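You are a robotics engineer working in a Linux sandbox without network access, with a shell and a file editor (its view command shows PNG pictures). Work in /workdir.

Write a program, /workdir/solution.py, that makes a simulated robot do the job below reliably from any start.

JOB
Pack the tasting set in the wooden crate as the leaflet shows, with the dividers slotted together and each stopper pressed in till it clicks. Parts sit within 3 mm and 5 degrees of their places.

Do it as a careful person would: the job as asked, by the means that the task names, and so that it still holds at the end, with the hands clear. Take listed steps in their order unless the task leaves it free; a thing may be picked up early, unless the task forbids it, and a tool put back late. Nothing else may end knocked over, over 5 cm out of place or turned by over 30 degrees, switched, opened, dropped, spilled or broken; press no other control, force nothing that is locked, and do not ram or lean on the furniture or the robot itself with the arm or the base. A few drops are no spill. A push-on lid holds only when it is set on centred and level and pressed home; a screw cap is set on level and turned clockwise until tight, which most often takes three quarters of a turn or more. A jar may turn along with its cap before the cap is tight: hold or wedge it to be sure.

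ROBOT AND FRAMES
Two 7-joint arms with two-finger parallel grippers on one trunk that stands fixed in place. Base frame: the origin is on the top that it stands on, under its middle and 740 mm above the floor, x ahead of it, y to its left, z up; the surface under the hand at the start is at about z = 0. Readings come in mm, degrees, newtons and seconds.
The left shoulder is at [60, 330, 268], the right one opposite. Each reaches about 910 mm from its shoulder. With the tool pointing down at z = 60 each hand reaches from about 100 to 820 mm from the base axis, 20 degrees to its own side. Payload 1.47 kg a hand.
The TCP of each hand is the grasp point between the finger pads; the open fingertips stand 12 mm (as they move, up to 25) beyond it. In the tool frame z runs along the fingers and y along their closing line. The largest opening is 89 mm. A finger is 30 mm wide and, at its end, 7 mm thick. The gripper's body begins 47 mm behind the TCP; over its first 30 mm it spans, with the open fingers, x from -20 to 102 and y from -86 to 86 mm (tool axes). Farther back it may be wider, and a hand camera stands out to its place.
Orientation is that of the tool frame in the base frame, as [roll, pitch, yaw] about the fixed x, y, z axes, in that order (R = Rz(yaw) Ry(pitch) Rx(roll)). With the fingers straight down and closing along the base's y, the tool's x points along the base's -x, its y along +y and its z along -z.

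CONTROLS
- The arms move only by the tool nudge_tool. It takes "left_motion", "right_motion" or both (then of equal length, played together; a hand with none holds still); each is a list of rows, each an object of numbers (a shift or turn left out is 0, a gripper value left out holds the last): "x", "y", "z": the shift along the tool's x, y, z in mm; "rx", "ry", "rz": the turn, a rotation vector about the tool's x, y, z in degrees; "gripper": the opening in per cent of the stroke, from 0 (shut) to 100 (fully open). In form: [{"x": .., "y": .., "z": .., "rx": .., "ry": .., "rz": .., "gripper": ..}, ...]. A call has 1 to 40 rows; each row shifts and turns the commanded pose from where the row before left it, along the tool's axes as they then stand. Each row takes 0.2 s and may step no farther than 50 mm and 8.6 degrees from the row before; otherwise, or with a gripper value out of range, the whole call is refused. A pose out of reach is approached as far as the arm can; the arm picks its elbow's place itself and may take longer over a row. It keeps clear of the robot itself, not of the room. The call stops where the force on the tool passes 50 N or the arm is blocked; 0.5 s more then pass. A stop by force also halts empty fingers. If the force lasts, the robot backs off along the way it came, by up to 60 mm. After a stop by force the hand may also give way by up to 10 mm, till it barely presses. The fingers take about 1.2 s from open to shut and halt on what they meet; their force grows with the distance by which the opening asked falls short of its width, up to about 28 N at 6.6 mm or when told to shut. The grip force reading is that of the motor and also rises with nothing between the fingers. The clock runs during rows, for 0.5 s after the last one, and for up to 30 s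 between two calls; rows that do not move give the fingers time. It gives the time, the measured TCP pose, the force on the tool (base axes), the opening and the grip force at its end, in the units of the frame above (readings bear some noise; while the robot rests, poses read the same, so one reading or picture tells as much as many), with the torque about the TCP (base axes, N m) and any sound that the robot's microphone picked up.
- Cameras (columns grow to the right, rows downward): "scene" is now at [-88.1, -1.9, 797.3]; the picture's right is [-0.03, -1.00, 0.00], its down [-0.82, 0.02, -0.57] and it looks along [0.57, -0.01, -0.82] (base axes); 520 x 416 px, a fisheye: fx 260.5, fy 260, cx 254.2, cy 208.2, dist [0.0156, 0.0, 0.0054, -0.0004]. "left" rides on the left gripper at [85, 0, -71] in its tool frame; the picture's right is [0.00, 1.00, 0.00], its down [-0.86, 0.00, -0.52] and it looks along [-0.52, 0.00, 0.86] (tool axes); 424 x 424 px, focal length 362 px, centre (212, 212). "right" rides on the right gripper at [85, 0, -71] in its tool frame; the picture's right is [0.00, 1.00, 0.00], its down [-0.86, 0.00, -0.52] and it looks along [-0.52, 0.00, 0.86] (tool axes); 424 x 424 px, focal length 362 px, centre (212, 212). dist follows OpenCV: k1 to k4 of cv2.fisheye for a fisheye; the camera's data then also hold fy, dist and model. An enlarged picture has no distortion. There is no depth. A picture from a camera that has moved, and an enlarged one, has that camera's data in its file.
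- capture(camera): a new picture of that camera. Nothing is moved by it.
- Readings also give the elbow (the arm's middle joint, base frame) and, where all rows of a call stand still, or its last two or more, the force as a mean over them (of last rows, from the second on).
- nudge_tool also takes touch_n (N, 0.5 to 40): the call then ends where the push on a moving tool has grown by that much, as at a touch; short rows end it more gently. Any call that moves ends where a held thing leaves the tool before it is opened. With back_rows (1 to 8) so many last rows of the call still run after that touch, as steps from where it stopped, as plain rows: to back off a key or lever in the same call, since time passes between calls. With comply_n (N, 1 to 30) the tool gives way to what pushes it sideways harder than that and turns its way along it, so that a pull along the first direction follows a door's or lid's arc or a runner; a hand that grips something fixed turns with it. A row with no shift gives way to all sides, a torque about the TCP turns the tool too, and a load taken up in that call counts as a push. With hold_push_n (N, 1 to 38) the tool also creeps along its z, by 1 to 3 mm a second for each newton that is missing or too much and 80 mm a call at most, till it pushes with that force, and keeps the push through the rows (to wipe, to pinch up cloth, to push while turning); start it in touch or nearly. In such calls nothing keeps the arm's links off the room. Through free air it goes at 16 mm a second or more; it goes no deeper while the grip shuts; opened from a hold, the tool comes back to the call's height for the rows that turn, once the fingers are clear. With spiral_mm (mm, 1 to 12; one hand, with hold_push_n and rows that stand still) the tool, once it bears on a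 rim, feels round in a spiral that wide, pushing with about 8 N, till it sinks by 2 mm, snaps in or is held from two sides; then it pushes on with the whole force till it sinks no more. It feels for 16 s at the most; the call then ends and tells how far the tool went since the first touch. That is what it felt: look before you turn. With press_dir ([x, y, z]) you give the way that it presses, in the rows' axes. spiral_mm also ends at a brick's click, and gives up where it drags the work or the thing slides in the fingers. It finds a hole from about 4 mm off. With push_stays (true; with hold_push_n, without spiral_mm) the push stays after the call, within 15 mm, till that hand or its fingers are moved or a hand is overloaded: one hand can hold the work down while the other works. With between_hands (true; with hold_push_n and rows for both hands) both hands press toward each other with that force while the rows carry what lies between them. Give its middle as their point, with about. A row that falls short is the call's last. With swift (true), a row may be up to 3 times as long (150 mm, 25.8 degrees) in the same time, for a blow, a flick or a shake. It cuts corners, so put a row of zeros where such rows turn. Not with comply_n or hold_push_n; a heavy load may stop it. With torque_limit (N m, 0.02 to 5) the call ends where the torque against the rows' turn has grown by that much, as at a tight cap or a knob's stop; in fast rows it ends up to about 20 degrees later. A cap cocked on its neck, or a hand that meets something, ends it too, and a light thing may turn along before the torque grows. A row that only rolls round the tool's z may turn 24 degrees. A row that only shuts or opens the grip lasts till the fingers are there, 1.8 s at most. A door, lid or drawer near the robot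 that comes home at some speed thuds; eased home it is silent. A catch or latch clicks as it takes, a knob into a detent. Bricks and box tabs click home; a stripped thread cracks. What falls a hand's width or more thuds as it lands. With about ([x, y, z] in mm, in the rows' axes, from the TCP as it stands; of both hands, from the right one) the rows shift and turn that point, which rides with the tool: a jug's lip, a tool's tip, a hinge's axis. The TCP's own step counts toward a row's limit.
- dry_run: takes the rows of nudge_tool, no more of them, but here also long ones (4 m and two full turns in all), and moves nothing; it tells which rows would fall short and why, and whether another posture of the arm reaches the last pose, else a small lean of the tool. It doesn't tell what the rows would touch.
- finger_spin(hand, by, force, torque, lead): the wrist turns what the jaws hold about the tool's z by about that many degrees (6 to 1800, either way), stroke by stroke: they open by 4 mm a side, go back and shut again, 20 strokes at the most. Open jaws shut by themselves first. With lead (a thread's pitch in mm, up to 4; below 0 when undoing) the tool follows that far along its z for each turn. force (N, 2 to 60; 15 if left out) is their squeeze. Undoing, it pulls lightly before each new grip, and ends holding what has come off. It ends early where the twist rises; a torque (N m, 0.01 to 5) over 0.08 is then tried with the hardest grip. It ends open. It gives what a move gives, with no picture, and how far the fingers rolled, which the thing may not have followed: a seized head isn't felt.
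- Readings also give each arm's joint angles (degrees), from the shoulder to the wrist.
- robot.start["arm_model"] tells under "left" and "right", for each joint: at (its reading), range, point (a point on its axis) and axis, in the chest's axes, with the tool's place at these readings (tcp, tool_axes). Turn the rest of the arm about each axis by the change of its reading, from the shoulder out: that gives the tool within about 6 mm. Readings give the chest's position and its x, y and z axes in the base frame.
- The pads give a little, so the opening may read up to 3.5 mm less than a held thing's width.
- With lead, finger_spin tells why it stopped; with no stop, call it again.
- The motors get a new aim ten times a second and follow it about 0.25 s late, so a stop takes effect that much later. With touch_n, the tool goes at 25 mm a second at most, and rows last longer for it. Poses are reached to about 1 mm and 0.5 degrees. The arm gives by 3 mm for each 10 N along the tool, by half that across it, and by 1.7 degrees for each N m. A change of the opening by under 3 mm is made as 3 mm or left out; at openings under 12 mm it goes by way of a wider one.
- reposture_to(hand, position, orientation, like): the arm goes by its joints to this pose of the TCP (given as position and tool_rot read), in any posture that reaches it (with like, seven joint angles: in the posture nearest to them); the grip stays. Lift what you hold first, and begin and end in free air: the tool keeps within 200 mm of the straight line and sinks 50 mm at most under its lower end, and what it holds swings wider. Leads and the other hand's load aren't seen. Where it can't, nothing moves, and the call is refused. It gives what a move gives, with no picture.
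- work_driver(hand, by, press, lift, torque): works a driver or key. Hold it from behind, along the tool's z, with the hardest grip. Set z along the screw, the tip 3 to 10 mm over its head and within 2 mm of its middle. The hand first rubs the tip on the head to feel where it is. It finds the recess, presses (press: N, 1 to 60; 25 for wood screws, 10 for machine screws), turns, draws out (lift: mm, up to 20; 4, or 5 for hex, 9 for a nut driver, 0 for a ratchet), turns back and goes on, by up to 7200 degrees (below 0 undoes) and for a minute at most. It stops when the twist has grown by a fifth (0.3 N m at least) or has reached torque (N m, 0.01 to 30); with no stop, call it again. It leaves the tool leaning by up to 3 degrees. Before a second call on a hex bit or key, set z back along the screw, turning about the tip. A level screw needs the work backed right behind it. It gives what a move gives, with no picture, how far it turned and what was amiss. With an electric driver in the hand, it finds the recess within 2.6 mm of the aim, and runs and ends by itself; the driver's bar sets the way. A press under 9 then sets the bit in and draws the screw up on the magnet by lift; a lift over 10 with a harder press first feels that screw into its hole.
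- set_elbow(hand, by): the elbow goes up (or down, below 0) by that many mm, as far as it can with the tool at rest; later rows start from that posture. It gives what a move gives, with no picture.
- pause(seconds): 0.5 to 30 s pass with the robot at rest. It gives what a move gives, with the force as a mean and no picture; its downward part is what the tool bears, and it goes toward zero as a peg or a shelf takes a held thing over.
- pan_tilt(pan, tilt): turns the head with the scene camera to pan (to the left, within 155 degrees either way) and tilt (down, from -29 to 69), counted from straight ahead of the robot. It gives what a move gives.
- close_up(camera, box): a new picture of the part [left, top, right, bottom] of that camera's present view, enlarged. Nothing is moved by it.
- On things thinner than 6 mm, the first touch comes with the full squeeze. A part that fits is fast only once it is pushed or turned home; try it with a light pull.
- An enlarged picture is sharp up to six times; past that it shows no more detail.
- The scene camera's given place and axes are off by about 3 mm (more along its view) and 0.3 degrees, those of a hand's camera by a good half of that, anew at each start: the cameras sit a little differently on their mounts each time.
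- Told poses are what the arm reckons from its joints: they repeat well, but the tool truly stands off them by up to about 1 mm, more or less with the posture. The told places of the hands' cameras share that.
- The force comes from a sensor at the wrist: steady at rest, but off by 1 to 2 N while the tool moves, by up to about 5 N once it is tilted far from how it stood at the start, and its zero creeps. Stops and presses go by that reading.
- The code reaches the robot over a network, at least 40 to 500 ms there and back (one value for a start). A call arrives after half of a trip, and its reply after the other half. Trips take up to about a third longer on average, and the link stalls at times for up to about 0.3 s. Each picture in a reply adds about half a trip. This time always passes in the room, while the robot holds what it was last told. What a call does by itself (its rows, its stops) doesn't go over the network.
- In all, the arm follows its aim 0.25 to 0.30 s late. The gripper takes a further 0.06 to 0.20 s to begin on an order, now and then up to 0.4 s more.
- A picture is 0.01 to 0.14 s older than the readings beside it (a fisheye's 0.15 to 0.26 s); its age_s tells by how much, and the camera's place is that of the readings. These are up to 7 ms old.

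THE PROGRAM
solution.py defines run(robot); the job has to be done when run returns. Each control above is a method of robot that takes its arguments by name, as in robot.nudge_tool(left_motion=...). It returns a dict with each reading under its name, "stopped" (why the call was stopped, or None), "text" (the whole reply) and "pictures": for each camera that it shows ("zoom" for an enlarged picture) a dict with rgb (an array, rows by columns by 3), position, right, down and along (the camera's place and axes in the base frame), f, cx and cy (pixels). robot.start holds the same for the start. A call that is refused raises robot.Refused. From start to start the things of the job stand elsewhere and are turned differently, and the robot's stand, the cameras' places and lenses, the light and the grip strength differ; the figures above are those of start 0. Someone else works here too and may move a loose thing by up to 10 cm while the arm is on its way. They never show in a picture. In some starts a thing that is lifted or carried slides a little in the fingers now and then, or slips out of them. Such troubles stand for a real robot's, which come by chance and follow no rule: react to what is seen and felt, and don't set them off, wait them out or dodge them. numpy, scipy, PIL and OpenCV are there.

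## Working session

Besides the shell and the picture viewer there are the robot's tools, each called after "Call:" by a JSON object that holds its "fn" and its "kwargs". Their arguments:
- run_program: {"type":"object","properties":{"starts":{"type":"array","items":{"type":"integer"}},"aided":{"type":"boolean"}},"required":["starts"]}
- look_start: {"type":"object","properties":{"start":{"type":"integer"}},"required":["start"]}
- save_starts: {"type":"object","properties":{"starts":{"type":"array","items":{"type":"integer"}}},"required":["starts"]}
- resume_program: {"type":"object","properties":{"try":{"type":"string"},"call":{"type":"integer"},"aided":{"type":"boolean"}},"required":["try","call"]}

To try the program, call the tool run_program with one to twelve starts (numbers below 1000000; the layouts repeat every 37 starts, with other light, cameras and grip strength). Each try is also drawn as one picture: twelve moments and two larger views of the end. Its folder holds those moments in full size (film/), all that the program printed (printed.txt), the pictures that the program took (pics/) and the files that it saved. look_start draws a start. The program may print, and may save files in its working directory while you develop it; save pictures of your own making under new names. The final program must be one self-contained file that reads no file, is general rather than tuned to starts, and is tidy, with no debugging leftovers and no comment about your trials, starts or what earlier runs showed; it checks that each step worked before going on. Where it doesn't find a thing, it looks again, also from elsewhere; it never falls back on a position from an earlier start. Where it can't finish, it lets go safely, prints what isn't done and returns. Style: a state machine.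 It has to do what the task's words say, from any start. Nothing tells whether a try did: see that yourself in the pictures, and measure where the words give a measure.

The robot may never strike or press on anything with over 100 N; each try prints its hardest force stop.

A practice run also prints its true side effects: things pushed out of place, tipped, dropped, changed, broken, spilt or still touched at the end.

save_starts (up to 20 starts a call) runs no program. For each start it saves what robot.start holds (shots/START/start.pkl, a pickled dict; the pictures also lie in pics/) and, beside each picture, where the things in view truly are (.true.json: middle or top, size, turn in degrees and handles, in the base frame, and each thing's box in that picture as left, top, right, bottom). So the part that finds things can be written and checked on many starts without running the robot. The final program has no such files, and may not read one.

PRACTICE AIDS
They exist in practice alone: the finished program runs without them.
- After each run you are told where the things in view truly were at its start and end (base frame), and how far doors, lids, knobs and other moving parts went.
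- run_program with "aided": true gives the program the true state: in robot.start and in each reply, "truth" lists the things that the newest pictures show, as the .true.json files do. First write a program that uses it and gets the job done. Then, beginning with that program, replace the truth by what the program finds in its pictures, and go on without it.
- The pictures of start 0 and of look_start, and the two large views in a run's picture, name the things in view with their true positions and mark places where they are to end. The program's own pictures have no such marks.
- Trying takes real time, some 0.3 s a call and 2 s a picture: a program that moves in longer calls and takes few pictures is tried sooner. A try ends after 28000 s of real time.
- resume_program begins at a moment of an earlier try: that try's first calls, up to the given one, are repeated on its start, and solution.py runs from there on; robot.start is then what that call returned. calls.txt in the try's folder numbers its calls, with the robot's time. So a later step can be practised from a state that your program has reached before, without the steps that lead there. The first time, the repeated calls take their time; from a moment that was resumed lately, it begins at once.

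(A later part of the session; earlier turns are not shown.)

```bash
cd /workdir && cat src/h_plan.py
```

```text
# ---------------------------------------------------------------- planning

BACK_OFF = 70.0         # a thing is looked at, and left, from this far
TRAVEL_HEIGHT = 190.0   # of the tool, with a load that clears all things
LEAN_COST = 12.0        # for each square radian
FLIP_COST = 14.0        # for a posture with the wrist flipped
SLACK = 10.0            # a plan is looked for only if it may save this much
DIVIDER_HANDS, SOLID_HANDS = {"left": 0.0, "right": 16.0}, {"right": 0.0, "left": 8.0}     # what the use of each costs
MEETING = np.array([340.0, 0, 260])     # where one hand passes a divider to the other
GUARDED = balls(np.array([[0, 25, -25], [0, -25, -25]]), 48.0)      # the fingers, as the robot keeps them off its body
READY = {hand: np.radians([25, -25, 0, 120, 0, 85, 0]) for hand in SIDE}

# Where the pads may hold a solid: the height over its foot, the place on the pad (across, and back from the tip), a cost.
GRIPS = {GLASS: [(55, 0, 7, 0), (44, 0, 10, 0.5), (30, 0, 10, 1)],
         BOTTLE: [(84, 0, 8, 0), (44, 0, 11, 1.5), (37, 0, 11, 2), (16, 0, 11, 3), (84, 8, 6, 9), (84, -8, 6, 9)],
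         STOPPER: [(18.5, x, 4, abs(x) / 3) for x in (0, 4, -4, 8, -8)] + [(16.5, x, 2.5, 7) for x in (12, -12)]}
MOST_LEVER = {GLASS: 27.0, BOTTLE: 12.0, STOPPER: 12.0}     # held farther beside its middle, it may swing in the fingers


@dataclass
class Grasp:
    thing: object       # as it lies in the tool frame
    width: float
    opening: float      # the gap with which the fingers come and go
    cost: float = 0.0
    lever: float = 0.0  # from the thing's middle to the pads

    @property
    def edgewise(self):
        return isinstance(self.thing, Divider) and self.width > DIVIDER_HEIGHT / 2

    def tool_poses(self, target, reference):
        """Places and turns of the tool with which the held thing is where the target is."""
        if isinstance(self.thing, Divider):
            own = self.thing.pose.R
        else:
            side = unit(Y - self.thing.axis[1] * self.thing.axis)
            own = np.column_stack([np.cross(side, self.thing.axis), side, self.thing.axis])
        R = target.frames(reference) @ own.T
        return target.p - R @ self.thing.p, R


@lru_cache(None)
def solid_grasps(shape, colour):
    """The ways to hold a solid across its axis, at every angle to the fingers, that its shape allows."""
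    grasps, heights = [], np.linspace(-shape.half, shape.half, 96)
    for height, across, depth, cost in GRIPS[shape]:
        height -= shape.half
        tip = tip_reach(2 * shape.radius_at(height))
        for angle in np.radians(np.arange(-135, 136, 15)):
            axis = np.array([math.sin(angle), 0, -math.cos(angle)])
            solid = Solid(shape, colour, np.array([across, 0, tip - depth]) - height * axis, axis)
            x, _, z = solid.along(heights).T
            width = 2 * shape.radius_at(heights[(np.abs(x) < 15) & (z < tip) & (z > tip - 43)]).max()
            hand = hand_balls(width)
            if (solid.distance(hand[:, :3]) - 1.3 * hand[:, 3]).min() > -0.6 and width < 2 * shape.radius_at(height) + 4:
                grasps.append(Grasp(solid, width, 2 * shape.radius + 8, cost + 0.12 * abs(height * axis[0]), abs(height)))
    return grasps


def divider_grasp(length):
    """At its middle, with the fingertips 21 mm below its top."""
    return Grasp(Divider(length, Pose((tip_reach(DIVIDER_THICKNESS) + DIVIDER_HEIGHT - 21) * Z, FINGERS_DOWN)), DIVIDER_THICKNESS, 22.0)


def grasps_at(divider, tips, closing, forward_way, width, opening):
    """The two grasps of a divider that have the fingertips at a point, and close and point along these lines."""
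    tools = [Pose(tips - tip_reach(width) * forward_way, np.column_stack([np.cross(y, forward_way), y, forward_way]))
             for y in (closing, -closing)]
    return [Grasp(divider.moved(tool.inverse()), width, opening) for tool in tools]


def spare_grasps(divider):
    """Ways to hold a fallen divider that leave the middle of its top free: across its width, or by a corner."""
    along, normal, up = divider.pose.R.T
    half, square, plumb, grasps = divider.length / 2, -np.sign(normal[2]) * normal, unit(along[2] * along - Z), []
    for part, aside, end in product((1, 0.5, 0), (52, 66, half - 18, half - 6), (1, -1)):
        z = unit(plumb + part * (square - plumb))
        if (slant := abs(up @ z)) < 0.5:
            width = DIVIDER_HEIGHT * math.sqrt(1 - slant ** 2) + DIVIDER_THICKNESS * slant
            tips = divider.middle + end * aside * along + (DIVIDER_HEIGHT / 2 * slant - 2) * z
            grasps += [replace(grasp, cost=12 * slant + 0.05 * aside) for grasp in grasps_at(divider, tips, np.cross(z, along), z, width, width + 10)]
    for end, side in product((1, -1), repeat=2):
        z, corner = -unit(end * along + side * up), divider.middle + end * half * along + side * DIVIDER_HEIGHT / 2 * up
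        grasps += grasps_at(divider, corner + 22 * z, normal, z, DIVIDER_THICKNESS, 22.0)
    return grasps


@dataclass
class Station:
    """A tool pose at which a thing is taken or left, with the way out of it."""
    target: object
    pose: Pose
    way: np.ndarray
    q: np.ndarray       # the arm's posture, backed off
    cost: float

    @property
    def above(self):
        return self.pose.shifted(BACK_OFF * self.way)


@dataclass
class Plan:
    hand: str
    grasp: Grasp
    pick: Station
    put: Station
    dragged: bool = False
    handed: bool = False    # to the other hand, whose station put then is

    @property
    def cost(self):
        return self.grasp.cost + self.pick.cost + self.put.cost


def carried(balls_, p, R):
    """Where the balls of the tool frame are, for a batch of tool poses."""
    return balls_[:, :3] @ R.swapaxes(-1, -2) + p[..., None, :], balls_[:, 3]


def limb_balls(hand, q, gap):
    """The balls of a whole arm in one posture."""
    return np.vstack([balls(*arm_balls(hand, q)), balls(*carried(hand_balls(gap), *forward(hand, q)[:2]))])


def hands_for(thing):
    """The hands that may take a thing, also with a flipped wrist near their shoulders: a cost, the hand, and whether it is flipped."""
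    plain = [(extra, hand, False) for hand, extra in (DIVIDER_HANDS if isinstance(thing, Divider) else SOLID_HANDS).items()]
    return plain + [(extra + FLIP_COST, hand, True) for extra, hand, _ in plain if dist(thing.p[:2], shoulder(hand)[:2]) < 300]


def balls_apart(some, others):
    return (cdist(some[:, :3], others[:, :3]) - some[:, 3:] - others[:, 3]).min()


class Planner:
    def __init__(self, world, arms):
        self.world, self.arms = world, arms
        self.failed = {hand: [] for hand in SIDE}       # tool poses at which something went wrong

    def arm_room(self, hand, q):
        """The room of an arm in these postures; the robot gives the shoulders a wide berth, the other arm's most of all."""
        (p, R), (x, y, _), arm = forward(hand, q)[:2], shoulder(hand), arm_balls(hand, q)
        parts = (-y, 120, arm), (-y, 120, carried(hand_balls(STROKE)[::3], p, R)), (y, 64, carried(GUARDED, p, R))
        apart = [(post_distance(x, side, radius, 620, centres) - radii).min(-1) for side, radius, (centres, radii) in parts]
        return np.minimum.reduce([self.world.clearance(*arm), *apart])

    def arm_cost(self, hand, q, short):
        """What postures cost; endless where they fall short, lie at a limit or touch something."""
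        margin = np.degrees(joint_margin(q))
        room = self.arm_room(hand, q)
        stretch = (rad(25) - q[..., 3]).clip(0) + (rad(15) - np.abs(q[..., 5])).clip(0)
        cost = 0.3 * (20 - margin).clip(0) + 0.3 * (AMPLE - room) + 20 * stretch + 0.7 * np.abs(q - self.arms.joints(hand)).max(-1)
        return np.where((short < 1) & (margin > 5) & (room > 0), cost, np.inf)

    def station(self, hand, targets, grasp, without, least=1.5, slanted=False, flipped=None):
        """The best station for any of the targets, with at least that much room.

        Its way is upright, or may be slanted with the tool. Unless told otherwise, the wrist stays as it is.
        """
        poses = [grasp.tool_poses(target, self.world.crate.R[:, 1]) for target in targets]
        p, R = (np.concatenate(part) for part in zip(*poses))
        index = np.repeat(np.arange(len(targets)), len(poses[0][0]))
        opened = hand_balls(grasp.opening)
        keep = R[:, 2, 2] < 0.04
        p, R, index = p[keep], R[keep], index[keep]
        room = self.world.clearance(*carried(np.vstack([opened, finger_balls(grasp.width)]), p, R), without)
        if not (room > least).any():
            return None
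        p, R, index, room = (part[room > least] for part in (p, R, index, room))
        q, short = posture(hand, p, R, is_flipped(self.arms.joints(hand)) if flipped is None else flipped)
        lean = np.arccos(-R[:, 2, 2].clip(-1, 1))
        cost = self.arm_cost(hand, q, short) + LEAN_COST * lean ** 2
        cost += 3 * (np.linalg.norm(R - self.arms.tool(hand).R, axis=(1, 2)) > 0.2)
        for pose in self.failed[hand]:
            cost += 20 * (np.linalg.norm(p - pose.p, axis=1) < 25) * (np.linalg.norm(R - pose.R, axis=(1, 2)) < 0.5)
        order = np.argsort(cost + 1.2 * (8 - room).clip(0))[:min(10, np.isfinite(cost).sum())]
        options = [(i, Z, 0.0) for i in order] + [(i, -R[i, :, 2], 2.0) for i in order if slanted and 0.2 < lean[i] < 1.1]
        if not options:
            return None
        order, way, extra = (np.array(part) for part in zip(*options))
        p, R, room = p[order], R[order], room[order]
        load = balls(grasp.thing.skin()[::3])
        for back in (8, 18, 32, 50, BACK_OFF):
            own = grasp.thing.distance(opened[:, :3] + back * way[:, None] @ R) - opened[:, 3]
            room = np.minimum.reduce([room, self.world.clearance(*carried(opened, p + back * way, R), without), 4 * own.min(1) - 3])
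            if back > 30:
                room = np.minimum(room, 4 + self.world.room(*carried(load, p + back * way, R), without).min(1))
        q, short = follow(hand, q[order], p + BACK_OFF * way, R, 2)
        extra = extra + 20 * (follow(hand, q, p + (TRAVEL_HEIGHT - p[:, 2:]).clip(0) * Z, R, 3)[1] > 1)
        cost = np.where((room > least) & (short < 1), cost[order] + extra + 1.2 * (8 - room).clip(0), np.inf)
        i = cost.argmin()
        return Station(targets[index[order[i]]], Pose(p[i], R[i]), way[i], q[i], cost[i]) if cost[i] < 70 else None

    def press_station(self, hand, top):
        """A station at which the shut fingertips are at this point."""
        spot = Solid(STOPPER, "", top - STOPPER.half * Z, Z)
        tips = Solid(STOPPER, "", (tip_reach(0) + STOPPER.half) * Z, -Z)
        grasp = Grasp(tips, 0.0, 32.0)
        return self.station(hand, [spot], grasp, spot, -20.0) or self.station(hand, [spot], grasp, spot, -20.0, flipped=False)

    def plan(self, hand, flipped, thing, goals, limit):
        """The best way, below a cost limit, to bring a thing to one of the goals, which all have the same tilt."""
        if isinstance(thing, Divider):
            options = [(0.0, divider_grasp(thing.length))]
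        else:
            options = [(grasp.cost + LEAN_COST * sum((math.acos(-grasp.thing.axis[2]) - end.tilt) ** 2 for end in (thing, goals[0])),
                        grasp) for grasp in solid_grasps(thing.shape, thing.colour)
                       if grasp.lever * max(math.sin(end.tilt) for end in (thing, goals[0])) < MOST_LEVER[thing.shape]]
        best = None
        for bound, grasp in sorted(options, key=lambda option: option[0]):
            if bound + SLACK > limit:
                break
            pick = self.station(hand, [thing], grasp, thing, slanted=True, flipped=flipped)
            put = pick and grasp.cost + pick.cost < limit and self.station(hand, goals, grasp, thing, flipped=flipped)
            if put and Plan(hand, grasp, pick, put).cost < limit:
                best = Plan(hand, grasp, pick, put)
                limit = best.cost
        return best

    def best_plan(self, thing, stages):
        """The best plan for any of the stages: sets of goals, each with the cost of what is then left to do."""
        best, least = None, 100.0
        for later, goals in stages:
            for extra, hand, flipped in hands_for(thing):
                plan = self.plan(hand, flipped, thing, goals, least - later - extra)
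                if plan:
                    best, least = plan, plan.cost + later + extra
        return best

    def drag_plan(self, solid):
        """The best way to draw a solid along the table, out of a tight place; for that, any grasp will do."""
        world, plans = self.world, []
        shifts = np.concatenate([length * heading(np.radians(np.arange(0, 360, 30))) for length in (50, 90)])
        ways = shifts[:, None] * np.linspace(0.15, 1, 6)[:, None]
        skin = solid.skin() + ways[:, :, None]
        space = np.minimum(world.room(skin, 0.0, solid, 70.0), world.wood_distance(skin)).min(-1)
        free = (space.min(1) > 0) & (world.ground(skin).max((1, 2)) <= world.ground(solid.skin()).max())
        for (hand, extra), grasp in product(SOLID_HANDS.items(), solid_grasps(solid.shape, solid.colour)):
            grasp = replace(grasp, opening=grasp.width + 8)
            if pick := self.station(hand, [solid], grasp, solid, slanted=True, flipped=False):
                R = np.tile(pick.pose.R, (len(shifts), 1, 1))
                room = world.clearance(*carried(hand_balls(grasp.opening), pick.pose.p + ways, R[:, None]), solid).min(1)
                q, short = follow(hand, np.tile(pick.q, (len(shifts), 1)), pick.above.p + shifts, R, 3)
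                cost = np.where(free & (room > 1), extra + self.arm_cost(hand, q, short) - 0.4 * space[:, -1], np.inf)
                i = cost.argmin()
                put = Station(replace(solid, p=solid.p + shifts[i]), pick.pose.shifted(shifts[i]), pick.way, q[i], cost[i])
                plans += [Plan(hand, grasp, pick, put, dragged=True)] * int(cost[i] < np.inf)
        return min(plans, key=lambda plan: plan.cost, default=None)

    def meeting(self, giver, flipped, grasp):
        """Stations in the air at which a held divider is given and taken, with both hands leaning alike and long ways out; or None."""
        hands, grasps = (giver, OTHER[giver]), (grasp, divider_grasp(grasp.thing.length))
        give, take = (each.thing.pose.inverse() for each in grasps)
        R = about_z(np.radians(np.arange(0, 360, 20))) @ between(unit(give.R[:, 2] + take.R[:, 2]), -Z)
        p, options = MEETING - DIVIDER_HEIGHT / 2 * R[:, :, 2], []
        for tools in ((give, take), (give, flat_pose(0, 0, 0, math.pi) @ take)):
            stations = []
            for hand, tool in zip(hands, tools):
                at, axes = p + R @ tool.p, R @ tool.R
                ways, (q, short) = -2.2 * axes[:, :, 2], posture(hand, at, axes, flipped and hand == giver)
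                back, also_short = follow(hand, q, at + BACK_OFF * ways, axes, 4)
                costs = self.arm_cost(hand, q, short) + self.arm_cost(hand, back, also_short)
                stations.append([Station(Divider(grasp.thing.length, Pose(p[i], R[i])), Pose(at[i], axes[i]), ways[i], q[i], cost)
                                 for i, cost in enumerate(costs)])
            for pair in zip(*stations):
                limbs = (limb_balls(hand, station.q, each.opening) for hand, station, each in zip(hands, pair, grasps))
                if (cost := pair[0].cost + pair[1].cost) < np.inf and (room := balls_apart(*limbs)) > 6:
                    options.append((cost - 0.5 * min(room, 30), pair))
        return min(options, key=lambda option: option[0], default=(0, None))[1]

    def rescue_plan(self, divider, goal):
        """The best way to take a fallen divider anyhow, so that the other hand can take it over and bring it to its goal."""
        plans = []
        for extra, hand, flipped in hands_for(divider):
            if put := self.station(OTHER[hand], [goal], divider_grasp(divider.length), divider, flipped=False):
                plans += [Plan(hand, replace(grasp, cost=grasp.cost + extra), pick, put, handed=True) for grasp in spare_grasps(divider)
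                          if (pick := self.station(hand, [divider], grasp, divider, slanted=True, flipped=flipped))]
        plans.sort(key=lambda plan: plan.cost)
        return next((plan for plan in plans if self.meeting(plan.hand, is_flipped(plan.pick.q), plan.grasp)), None)

    def push_plan(self, divider, goal):
        """The best way to push a fallen divider lengthwise with shut fingers, till it can be taken."""
        world, plans = self.world, []
        for end, aside, length, (twist, behind) in product((1, -1), (0, 8, -8), (34, 70), ((90, 20), (0, 11))):
            way = unit(-end * divider.pose.R[:, 0] * [1, 1, 0])
            tips = divider.middle + end * divider.length / 2 * divider.pose.R[:, 0] - behind * way + aside * np.cross(Z, way)
            tips[2] = max(tips[2] - 6, world.ground(tips[None], False)[0] + 2)
            pushed, shifts = divider.moved(Pose(length * way, np.eye(3))), np.linspace(0.2, 1, 5)[:, None] * (length + 4) * way
            if world.wood_distance(pushed.skin()).min() < min(0, world.wood_distance(divider.skin()).min()) - 1:
                continue
            grasps = grasps_at(divider, tips, about_z(rad(twist)) @ way, -Z, 0.0, 0.0)
            for (extra, hand, flipped), grasp in product(hands_for(divider), grasps):
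                pick = self.station(hand, [divider], grasp, divider, flipped=flipped)
                if pick and world.clearance(*carried(hand_balls(0), pick.pose.p + shifts, pick.pose.R), divider).min() > 1:
                    put = Station(pushed, pick.pose.shifted(shifts[-1]), Z, pick.q, extra + 0.2 * length + 0.3 * abs(aside))
                    plans.append(Plan(hand, grasp, pick, put))
        plans.sort(key=lambda plan: plan.cost)
        later = Planner(copy(world), self.arms)
        later.world.dividers = [other for other in world.dividers if other is not divider]
        return next((plan for plan in plans[:8] if later.rescue_plan(plan.put.target, goal)), None)

    def shift_plan(self, thing, goal):
        """A way to shift a thing that can't be lifted where it lies, if there is one."""
        if isinstance(thing, Solid):
            return self.drag_plan(thing)
        return self.push_plan(thing, goal) if thing.fallen else None

    def resting_goals(self, solid, shun=None):
        """Stages on the table: standing, and lying or a little above that."""
        spots = self.world.spots(solid, 5, shun) if isinstance(solid, Solid) else []
        if not spots:
            return []
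        height, rise = solid.shape.stances[1]
        axes = math.cos(rise) * heading(np.radians(np.arange(90, 271, 45))) + math.sin(rise) * Z
        return ([(20, [replace(solid, p=spot + (solid.shape.half + 1) * Z, axis=Z) for spot in spots])]
                + [(42 + drop, [replace(solid, p=spot + (height + drop) * Z, axis=axis) for spot in spots[:3] for axis in axes])
                   for drop in ((1, 6, 11) if solid.shape is STOPPER else (1,))])

    def refuge(self, hand, grasp, pick):
        """A station at which to get rid of a held thing: on a free spot, or else where it was taken."""
        for _, goals in self.resting_goals(grasp.thing.moved(pick.pose)):
            station = self.station(hand, goals, grasp, None, 0.0)
            if station:
                return station
        return pick

    def viewpoint(self, hand, point, tried, taken):
        """A tool pose from which the hand's camera sees a point closely, from a side that is still missing."""
        yaws = np.radians(np.arange(0, 360, 20))
        R = np.concatenate([tool_down(yaws, rad(dip) - CAMERA_DIP) for dip in (50, 66)])
        sight = R @ [-math.cos(CAMERA_DIP), 0, math.sin(CAMERA_DIP)]
        p = point - 290 * sight - R @ CAMERA_AT
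        q, short = posture(hand, p, R)
        line_of_sight = point - np.arange(50, 200, 12)[:, None] * sight[:, None]
        hidden = np.minimum(self.world.room(line_of_sight, 0.0), self.world.wood_distance(line_of_sight)).min(1)
        cost = self.arm_cost(hand, q, short) + np.repeat([0, 2], len(yaws)) + (12 - hidden).clip(0)
        cost[self.world.clearance(*carried(hand_balls(STROKE), p, R)) < 12] = np.inf
        for pose in tried:
            apart = np.abs(wrap(np.tile(yaws, 2) - pose.yaw - math.pi))
            cost += np.where(apart < rad(30), np.inf, 12 * (rad(110) - apart).clip(0) * any(pose is other for other in taken))
        i = cost.argmin()
        return Pose(p[i], R[i]) if cost[i] < np.inf else None

    def route(self, hand, goal, q_goal, load, floor):
        """Poses that lead to the goal: up, across as low as there is room above the floor, and down."""
        start, q_start = self.arms.tool(hand), self.arms.joints(hand)
        if is_flipped(q_start) != is_flipped(q_goal):
            return None
        for knots in ([q_goal], [READY[hand], q_goal])[:1 if is_flipped(q_goal) else 2]:
            knots.insert(0, written_like(q_start, knots[0]))
            q = np.vstack(knots[:1] + [np.linspace(a, b, 2 + int(np.abs(a - b).max() / rad(4)))[1:] for a, b in zip(knots, knots[1:])])
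            p, R = forward(hand, q)[:2]
            part = np.linspace(0, 1, len(q))[:, None]
            p += (1 - part) * (start.p - p[0]) + part * (goal.p - p[-1])
            R[0], R[-1], p[:, 2] = start.R, goal.R, np.linspace(start.p[2], goal.p[2], len(q))
            centres, radii = carried(load, p, R)
            ends = self.world.clearance(centres[[0, -1]], radii).min()
            lowest = (p[:, 2] - (centres[..., 2] - radii).min(1)).max() + floor
            for least, level in product((12, min(ends, 12) - 2), lowest + np.array([0, 20, 45, 75, 110, 150, 200, 260])):
                across = np.column_stack([p[:, :2], p[:, 2].clip(level)])
                legs = [np.linspace(start.p, across[0], 5)[:-1], across, np.linspace(across[-1], goal.p, 5)[1:]]
                path, at = np.vstack(legs), np.r_[[0] * 4, 0:len(q), [-1] * 4]
                room = self.world.clearance(*carried(load, path, R[at]))
                if room.min() > min(ends, 8) - 2 and room[4:-4].min() > (min(ends, 12) - 2 if level < p[[0, -1], 2].max() else least):
                    postures, short = follow(hand, q[at], path, R[at], 3)
                    if short.max() < 3 and self.arm_room(hand, postures).min() > 0:
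                        return [start, *map(Pose, across, R), goal]
        return None
```

```bash
cd /workdir && cat src/g_world.py src/i_arm.py
```

```text
# ---------------------------------------------------------------- the table as a whole

def place(shape, colour, column):
    """Where a solid is to end, in the crate's frame."""
    x, y = (column - 1.5) * PITCH, (COLOURS.index(colour) - 1) * PITCH
    return Solid(shape, colour, np.array([x, y, CRATE_FLOOR + shape.half]), Z)


def stopper_on(bottle, pressed=False):
    """A stopper in the bottle's mouth; it stands a little proud till it is pressed in."""
    return Solid(STOPPER, "brown", bottle.along(BOTTLE.half + STOPPER.half - CORK_LENGTH + (not pressed)), bottle.axis)


BOTTLE_PLACES = [place(BOTTLE, colour, 0) for colour in COLOURS]
GLASS_PLACES = [place(GLASS, colour, column) for colour in COLOURS for column in (1, 2, 3)]
TABLE = ((-60, -620), (690, 420))
WALL_X = 700.0
AMPLE = 15.0        # more room than this makes no difference


def block_distance(pose, half, height, points):
    return box_distance(pose.into(points), np.append(half, height))


def rod_distance(a, b, radius, points):
    a, b = np.array(a, float), np.array(b, float)
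    part = ((points - a) @ (b - a) / dist(a, b) ** 2).clip(0, 1)
    return np.linalg.norm(points - a - part[..., None] * (b - a), axis=-1) - radius


def post_distance(x, y, radius, height, points):
    side, top = np.hypot(points[..., 0] - x, points[..., 1] - y) - radius, points[..., 2] - height
    return np.hypot(side.clip(0), top.clip(0)) + np.maximum(side, top).clip(None, 0)


def find_cloth(views):
    """Points that fill the yellow cloth: those that no view shows as anything else."""
    grid = np.stack(np.meshgrid(np.arange(0, 700, 6.0), np.arange(-760, -150, 6.0), np.arange(3, 64, 6.0)), -1).reshape(-1, 3)
    yellow = other = 0
    for view in views:
        cloth = cv2.morphologyEx(view.mask("yellow"), cv2.MORPH_CLOSE, np.ones((9, 9)))
        glass = sum(view.mask(name) for name in COLOURS)
        yellow = yellow + view.at(cloth * view.free, grid)
        other = other + view.at((1 - cloth - glass).clip(0) * view.free, grid)
    return grid[(yellow > 1.5) & (other < 0.5)]


class World:
    """What is known of the things on the table."""

    def __init__(self):
        self.mat = self.crate = self.stand = self.rack = self.leaflet = flat_pose(5000, 0, 0, 0)    # not seen yet
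        self.cloth = None
        self.other_arm = None                       # as balls, while both arms are over the table
        self.dividers, self.loose = [], []          # dividers and solids still to be packed
        self.seated = []                            # the filled ones of DIVIDER_SEATS
        self.packed = {}                            # place: the solid in it, in the crate's frame
        self.corked, self.pressed = set(), set()    # places of bottles

    def contents(self):
        solids = {place: solid.moved(self.crate) for place, solid in self.packed.items()}
        return [*solids.values()] + [stopper_on(solids[place]) for place in solids if place in self.corked]

    def unseen(self):
        """The shapes and colours of the solids that are neither packed nor known to lie about."""
        wanted = Counter([(place.shape, place.colour) for place in BOTTLE_PLACES + GLASS_PLACES if place not in self.packed]
                         + [(STOPPER, "brown")] * (len(BOTTLE_PLACES) - len(self.corked)))
        return wanted - Counter((solid.shape, solid.colour) for solid in self.loose)

    def free_seats(self):
        return [seat for seat in DIVIDER_SEATS if seat not in self.seated]

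    def missing_lengths(self):
        """Of the dividers that are neither seated nor known to stand or lie about."""
        return [*(Counter(seat.length for seat in self.free_seats()) - Counter(other.length for other in self.dividers)).elements()]

    def hide_known_edges(self, views, but=None):
        """Hide in views what might pass for part of a fallen divider: other dividers, and the crate's rim and grid."""
        (a, b), (c, d) = CRATE_INSIDE - 2, CRATE_HALF + 2
        rim = [box_points(xs, ys, (CRATE_HEIGHT, CRATE_HEIGHT), 300) for side in (1, -1)
               for xs, ys in (((side * a, side * c), (-d, d)), ((-c, c), (side * b, side * d)))]
        grid = [skin[skin[:, 2] > CRATE_HEIGHT - 5] for skin in (seat.skin(3.0) for seat in self.seated)]
        hulls = [*map(self.crate.out, rim + grid)] + [other.skin(4.0 * other.fallen) for other in self.dividers if other is not but]
        for view, hull in product(views, hulls):
            view.hide(hull)
        return views

    def places_for(self, solid):
        """The free places for a solid, the nearest first; a stopper's are those of the open bottles."""
        if solid.shape is STOPPER:
            return [place for place in reversed(BOTTLE_PLACES) if place in self.packed and place not in self.corked]
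        free = [place for place in BOTTLE_PLACES + GLASS_PLACES
                if place not in self.packed and (place.shape, place.colour) == (solid.shape, solid.colour)]
        return sorted(free, key=lambda place: dist(self.crate.out(place.p), solid.p) > PITCH / 2)

    def ground(self, points, upright=True):
        """The height of what a thing would rest on at these places; only upright ones go into holes and cells."""
        flat = points * [1, 1, 0]

        def on(pose, half):
            return (np.abs(pose.into(flat)[..., :2]) < half).all(-1)
        in_hole = np.linalg.norm(flat[..., None, :2] - stand_holes(self.stand)[:, :2], axis=-1).min(-1) < 13
        return np.select([in_hole & upright, on(self.stand, STAND_HALF), on(self.crate, CRATE_INSIDE), on(self.mat, MAT_HALF)],
                         [MAT_TOP + STAND_HEIGHT - CORK_LENGTH + 1, MAT_TOP + STAND_HEIGHT, FLOOR if upright else RIM - 1, MAT_TOP], 0.0)

    def wood_distance(self, points):
        """From the crate and the stand. Once its cells are complete, the crate counts as a block."""
        crate = block_distance(self.crate, CRATE_HALF, CRATE_HEIGHT, points)
        if self.free_seats() and (inside := crate < AMPLE).any():
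            local = self.crate.into(points[inside])
            hollow = box_distance(local - (CRATE_FLOOR + 100) * Z, np.append(CRATE_INSIDE, 100))
            crate[inside] = np.minimum.reduce([np.maximum(crate[inside], -hollow)] + [seat.distance(local) for seat in self.seated])
        return np.minimum(crate, block_distance(self.stand, STAND_HALF, STAND_HEIGHT, points))

    def rack_distance(self, points):
        return box_distance(np.abs(self.rack.into(points)) - RAIL_OFFSET * X, np.append(RAIL_HALF, RAIL_HEIGHT))

    def firm_distance(self, points):
        return np.minimum.reduce([points[..., 2], block_distance(self.mat, MAT_HALF, MAT_TOP, points), self.wood_distance(points)])

    def support_distance(self, points):
        """From all that a fallen divider may rest on."""
        return np.minimum.reduce([self.firm_distance(points), self.rack_distance(points)] + [other.distance(points) for other in self.dividers])

    def room(self, centres, radii, without=None, enough=AMPLE):
        """How far balls are from everything but the table, the mat, the crate and the stand."""
        x, y, z = np.moveaxis(self.leaflet.into(centres), -1, 0)
        leaflet = np.maximum.reduce([np.abs(x) - LEAFLET_HALF_WIDTH - 3, z * LEAFLET_UP[1] - y * LEAFLET_UP[2] - 3,
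                                     y - 190, z - LEAFLET_LENGTH * LEAFLET_UP[2] - 5])
        room = np.minimum.reduce(
            [leaflet, WALL_X - centres[..., 0], self.rack_distance(centres),
             post_distance(0, 0, 53, 57, centres), box_distance(centres - [0, 0, 104], np.array([80, 30, 12])),
             rod_distance((-20, 0, 60), (-130, 0, 750), 33, centres)]
            + [post_distance(*shoulder(hand)[:2], *size, centres) for hand in SIDE for size in ((68, 18), (64, 330))]) - radii
        if self.other_arm is not None:
            for *centre, radius in self.other_arm:
                room = np.minimum(room, np.linalg.norm(centres - centre, axis=-1) - radii - radius)
        radii = np.broadcast_to(radii, room.shape)
        low = centres[..., 2] - radii < 130 + enough
        points, sizes, nearest = centres[low], radii[low], room[low]
        for thing in self.dividers + self.loose + self.contents():
            if without is None or dist(thing.p[:2], without.p[:2]) > 8:
                near = np.linalg.norm(points - thing.p, axis=-1) - sizes < enough + (125 if isinstance(thing, Divider) else 55)
                if near.any():
                    nearest[near] = np.minimum(nearest[near], thing.distance(points[near]) - sizes[near])
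        if self.cloth is not None:
            near = box_distance(points - (self.cloth.mins + self.cloth.maxes) / 2, (self.cloth.maxes - self.cloth.mins) / 2) - sizes < enough
            nearest[near] = np.minimum(nearest[near], self.cloth.query(points[near])[0] - sizes[near])
        room[low] = nearest
        return room.clip(None, enough)

    def clearance(self, centres, radii, without=None):
        """The least room of each set of balls. Flat, firm things are known well, so less room is needed there."""
        return np.minimum(4 * (self.firm_distance(centres) - radii - 1.2), self.room(centres, radii, without)).min(-1)

    def spots(self, without, count, shun=None):
        """Free, level places on which a thing can be set down, away from the one to shun."""
        grid = np.stack(np.meshgrid(np.arange(140, 620, 15.0), np.arange(-520, 420, 15.0), [0.0]), -1).reshape(-1, 3)
        grid[:, 2] = self.ground(grid)
        around = np.vstack([radius * heading(np.arange(24) * math.pi / 12) for radius in (25, 50)])
        level = np.ptp(self.ground(grid[:, None] + around), axis=1) < 1
        room = np.minimum(self.room(grid + 15 * Z, 0.0, without, 100.0), self.wood_distance(grid))
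        merit = np.where(level & (room > 45), room - 0.1 * np.linalg.norm(grid - [330, -200, 0], axis=1), -np.inf)
        if shun is not None:
            merit[np.linalg.norm(grid - shun.p, axis=1) < 200] = -np.inf
        spots = []
        while len(spots) < count and merit.max() > -np.inf:
            spots.append(grid[merit.argmax()])
            merit[np.linalg.norm(grid - spots[-1], axis=1) < 100] = -np.inf
        return spots

    def skyline(self):
        """A height that no loose thing reaches, wherever someone may have put it."""
        return max([RIM] + [MAT_TOP + 2 * solid.shape.half for solid in self.loose]) + 8


# ---------------------------------------------------------------- arms and cameras

class Trouble(Exception):
    """A step didn't go as planned."""


GIVE = 1.2      # N for each mm that the tool is sent into something firm


def as_step(change):
    return dict(zip(("x", "y", "z", "rx", "ry", "rz"), map(float, [*change.p, *np.degrees(rotvec(change.R))])))


def snapped(start, pose):
    """The arm goes by whole steps of 1 mm and half a degree: the nearest to a pose that they lead to."""
    def whole(change, step):
        return np.where(np.abs(change) > 0.65 * step, np.round(change / step) * step, 0.0)
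    return Pose(start.p + whole(pose.p - start.p, 1.0), turn(whole(rotvec(pose.R @ start.R.T), rad(0.5))) @ start.R)


def steps_along(start, poses, mm, degrees=8.0):
    """Rows that lead through the poses, with a rest at each sharp corner."""
    rows, direction = [], None
    for pose in poses:
        shift = pose.p - start.p
        if dist(shift) > 5:
            if direction is not None and unit(shift) @ direction < 0.7:
                rows += [{}, {}]
            direction = unit(shift)
        count = math.ceil(max(dist(shift) / mm, start.angle_to(pose) / rad(degrees)) - 1e-6)
        way = [start.towards(pose, part) for part in np.linspace(0, 1, count + 1)]
        rows += [as_step(a.inverse() @ b) for a, b in zip(way, way[1:])]
        start = pose
    return rows


class Arms:
    def __init__(self, robot):
        self.robot, self.readings = robot, robot.start

    def tool(self, hand):
        return Pose(np.array(self.readings[f"{hand}_position"], float),
                    Rotation.from_euler("xyz", self.readings[f"{hand}_tool_rot"], degrees=True).as_matrix())

    def joints(self, hand):
        return np.radians(self.readings[f"{hand}_joint angles"])

    def gap(self, hand):
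        return self.readings[f"{hand}_finger_gap"]

    def force(self, hand):
        return np.array(self.readings[f"{hand}_wrist_force"], float)

    def play(self, hand, rows, touch=None):
        """Run rows; tells whether a touch ended them."""
        for first in range(0, len(rows), 40):
            self.readings = self.robot.nudge_tool(**{f"{hand}_motion": rows[first:first + 40]}, **({"touch_n": touch} if touch else {}))
            stop = self.readings["stopped"]
            if stop and touch and "as much as was asked" in stop:
                return True
            if stop:
                raise Trouble(stop)
        return False

    def hindrance(self, hand, poses):
        """What would keep the arm from going through the poses, if anything."""
        picks = np.unique(np.r_[0, 1, np.linspace(0, len(poses) - 1, 36).astype(int), len(poses) - 2].clip(0, len(poses) - 1))
        rows = steps_along(self.tool(hand), [poses[i] for i in picks], 4000, 170)
        rows = [row for row in rows if row]
        text = self.robot.dry_run(**{f"{hand}_motion": rows})["text"] if rows else ""
        return "" if "every row is in reach" in text else text

    def move(self, hand, poses, mm=45.0, touch=None, gap=None):
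        start = self.tool(hand)
        rows = steps_along(start, [*poses[:-1], snapped(start, poses[-1])], mm) + [{}]
        if gap is not None:
            rows[0] = dict(rows[0], gripper=100 * gap / STROKE)
        return self.play(hand, rows, touch)

    def reach(self, hand, pose, touch=None):
        """Make up what the tool is short of a pose, and come to rest."""
        for _ in range(2):
            tool = self.tool(hand)
            if not steps_along(tool, [snapped(tool, pose)], 25.0):
                return False
            if self.move(hand, [pose], 25.0, touch):
                return True
        if dist(self.tool(hand).p, pose.p) > 3:
            raise Trouble("the arm falls short")
        return False

    def shift(self, hand, shifts):
        """Shift the tool's aim, which lies beyond the tool while that bears on something."""
        R = self.tool(hand).R
        self.play(hand, [as_step(Pose(shift @ R, np.eye(3))) for shift in shifts] + [{}])

    def grip(self, hand, gap):
        self.play(hand, [{"gripper": 100 * gap / STROKE}, {}, {}])

    def rest(self):
        self.readings = self.robot.pause(seconds=0.5)

    def raise_elbow(self, hand, q):
        """Bring the elbow back up, if it has sagged from where it is in that posture."""
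        sag = forward(hand, q)[2][3, 2] - self.readings[f"{hand}_elbow"][2]
        if sag > 15:
            self.readings = self.robot.set_elbow(hand=hand, by=float(sag))

    def reposture(self, hand, q):
        """Go to a posture by the joints; tells whether the robot found a way."""
        p, R = forward(hand, q)[:2]
        try:
            self.readings = self.robot.reposture_to(hand=hand, position=p.tolist(), like=np.degrees(q).tolist(),
                                                    orientation=Rotation.from_matrix(R).as_euler("xyz", degrees=True).tolist())
        except self.robot.Refused:
            return False
        return is_flipped(self.joints(hand)) == is_flipped(q)


@dataclass
class Shot:
    """A picture, and how the arms stood."""
    camera: str
    picture: dict
    joints: dict
    tools: dict
    gaps: dict


class Eyes:
    def __init__(self, robot, arms):
        self.robot, self.arms = robot, arms
        self.plain = dict(robot.start["pictures"])       # each camera's last picture that was not enlarged
        self.casts = {camera: np.zeros(2) for camera in self.plain}
        self.mounts = {hand: arms.tool(hand).inverse() @ View(self.plain[hand]).pose for hand in SIDE}
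        self.head = None
        self.correction = None                           # of the scene camera's pose, as the head now stands

    def turn_head(self, pan, tilt):
        if self.head != (pan, tilt):
            self.head, self.correction = (pan, tilt), None
            self.arms.readings = self.robot.pan_tilt(pan=pan, tilt=tilt)
            self.arms.rest()
            self.shoot("scene")

    def shoot(self, camera, at=None, half=0.0):
        """Take a picture; with a point, an enlarged one that reaches about that far around it."""
        if at is None:
            picture = self.plain[camera] = self.robot.capture(camera=camera)["pictures"][camera]
        else:
            plain = View(self.plain[camera])
            if camera in SIDE:
                plain.pose = self.arms.tool(camera) @ self.mounts[camera]
            size = np.array(plain.free.shape[::-1], float)
            reach = min(half * plain.f / dist(at, plain.pose.p), size.min() / 2)
            centre = plain.project(at).clip(reach, size - reach)
            picture = self.robot.close_up(camera=camera, box=[*map(float, centre - reach), *map(float, centre + reach)])["pictures"]["zoom"]
        return Shot(camera, picture, *({hand: read(hand) for hand in SIDE} for read in (self.arms.joints, self.arms.tool, self.arms.gap)))

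    def develop(self, shot):
        view = View(shot.picture, self.casts[shot.camera])
        if shot.camera in SIDE:
            view.pose = shot.tools[shot.camera] @ self.mounts[shot.camera]
        elif self.correction:
            view.pose = self.correction @ view.pose
        hide_robot(view, shot.joints, shot.tools, shot.gaps, shot.camera)
        return view

    def look(self, camera, at=None, half=0.0):
        return self.develop(self.shoot(camera, at, half))

    def calibrate(self, shots):
        """Learn a camera's colour cast and, for a hand with open fingers, its true place; gives the views."""
        camera = shots[0].camera
        self.casts[camera] = np.median([colour_cast(shot.picture["rgb"]) for shot in shots], axis=0)
        if camera in SIDE:
            views = [View(shot.picture, self.casts[camera]) for shot in shots]
            for view in views:
                view.pose = self.mounts[camera]
            self.mounts[camera] = self.mounts[camera].shifted(calibrate_mount(views)[0])
        return [self.develop(shot) for shot in shots]
```

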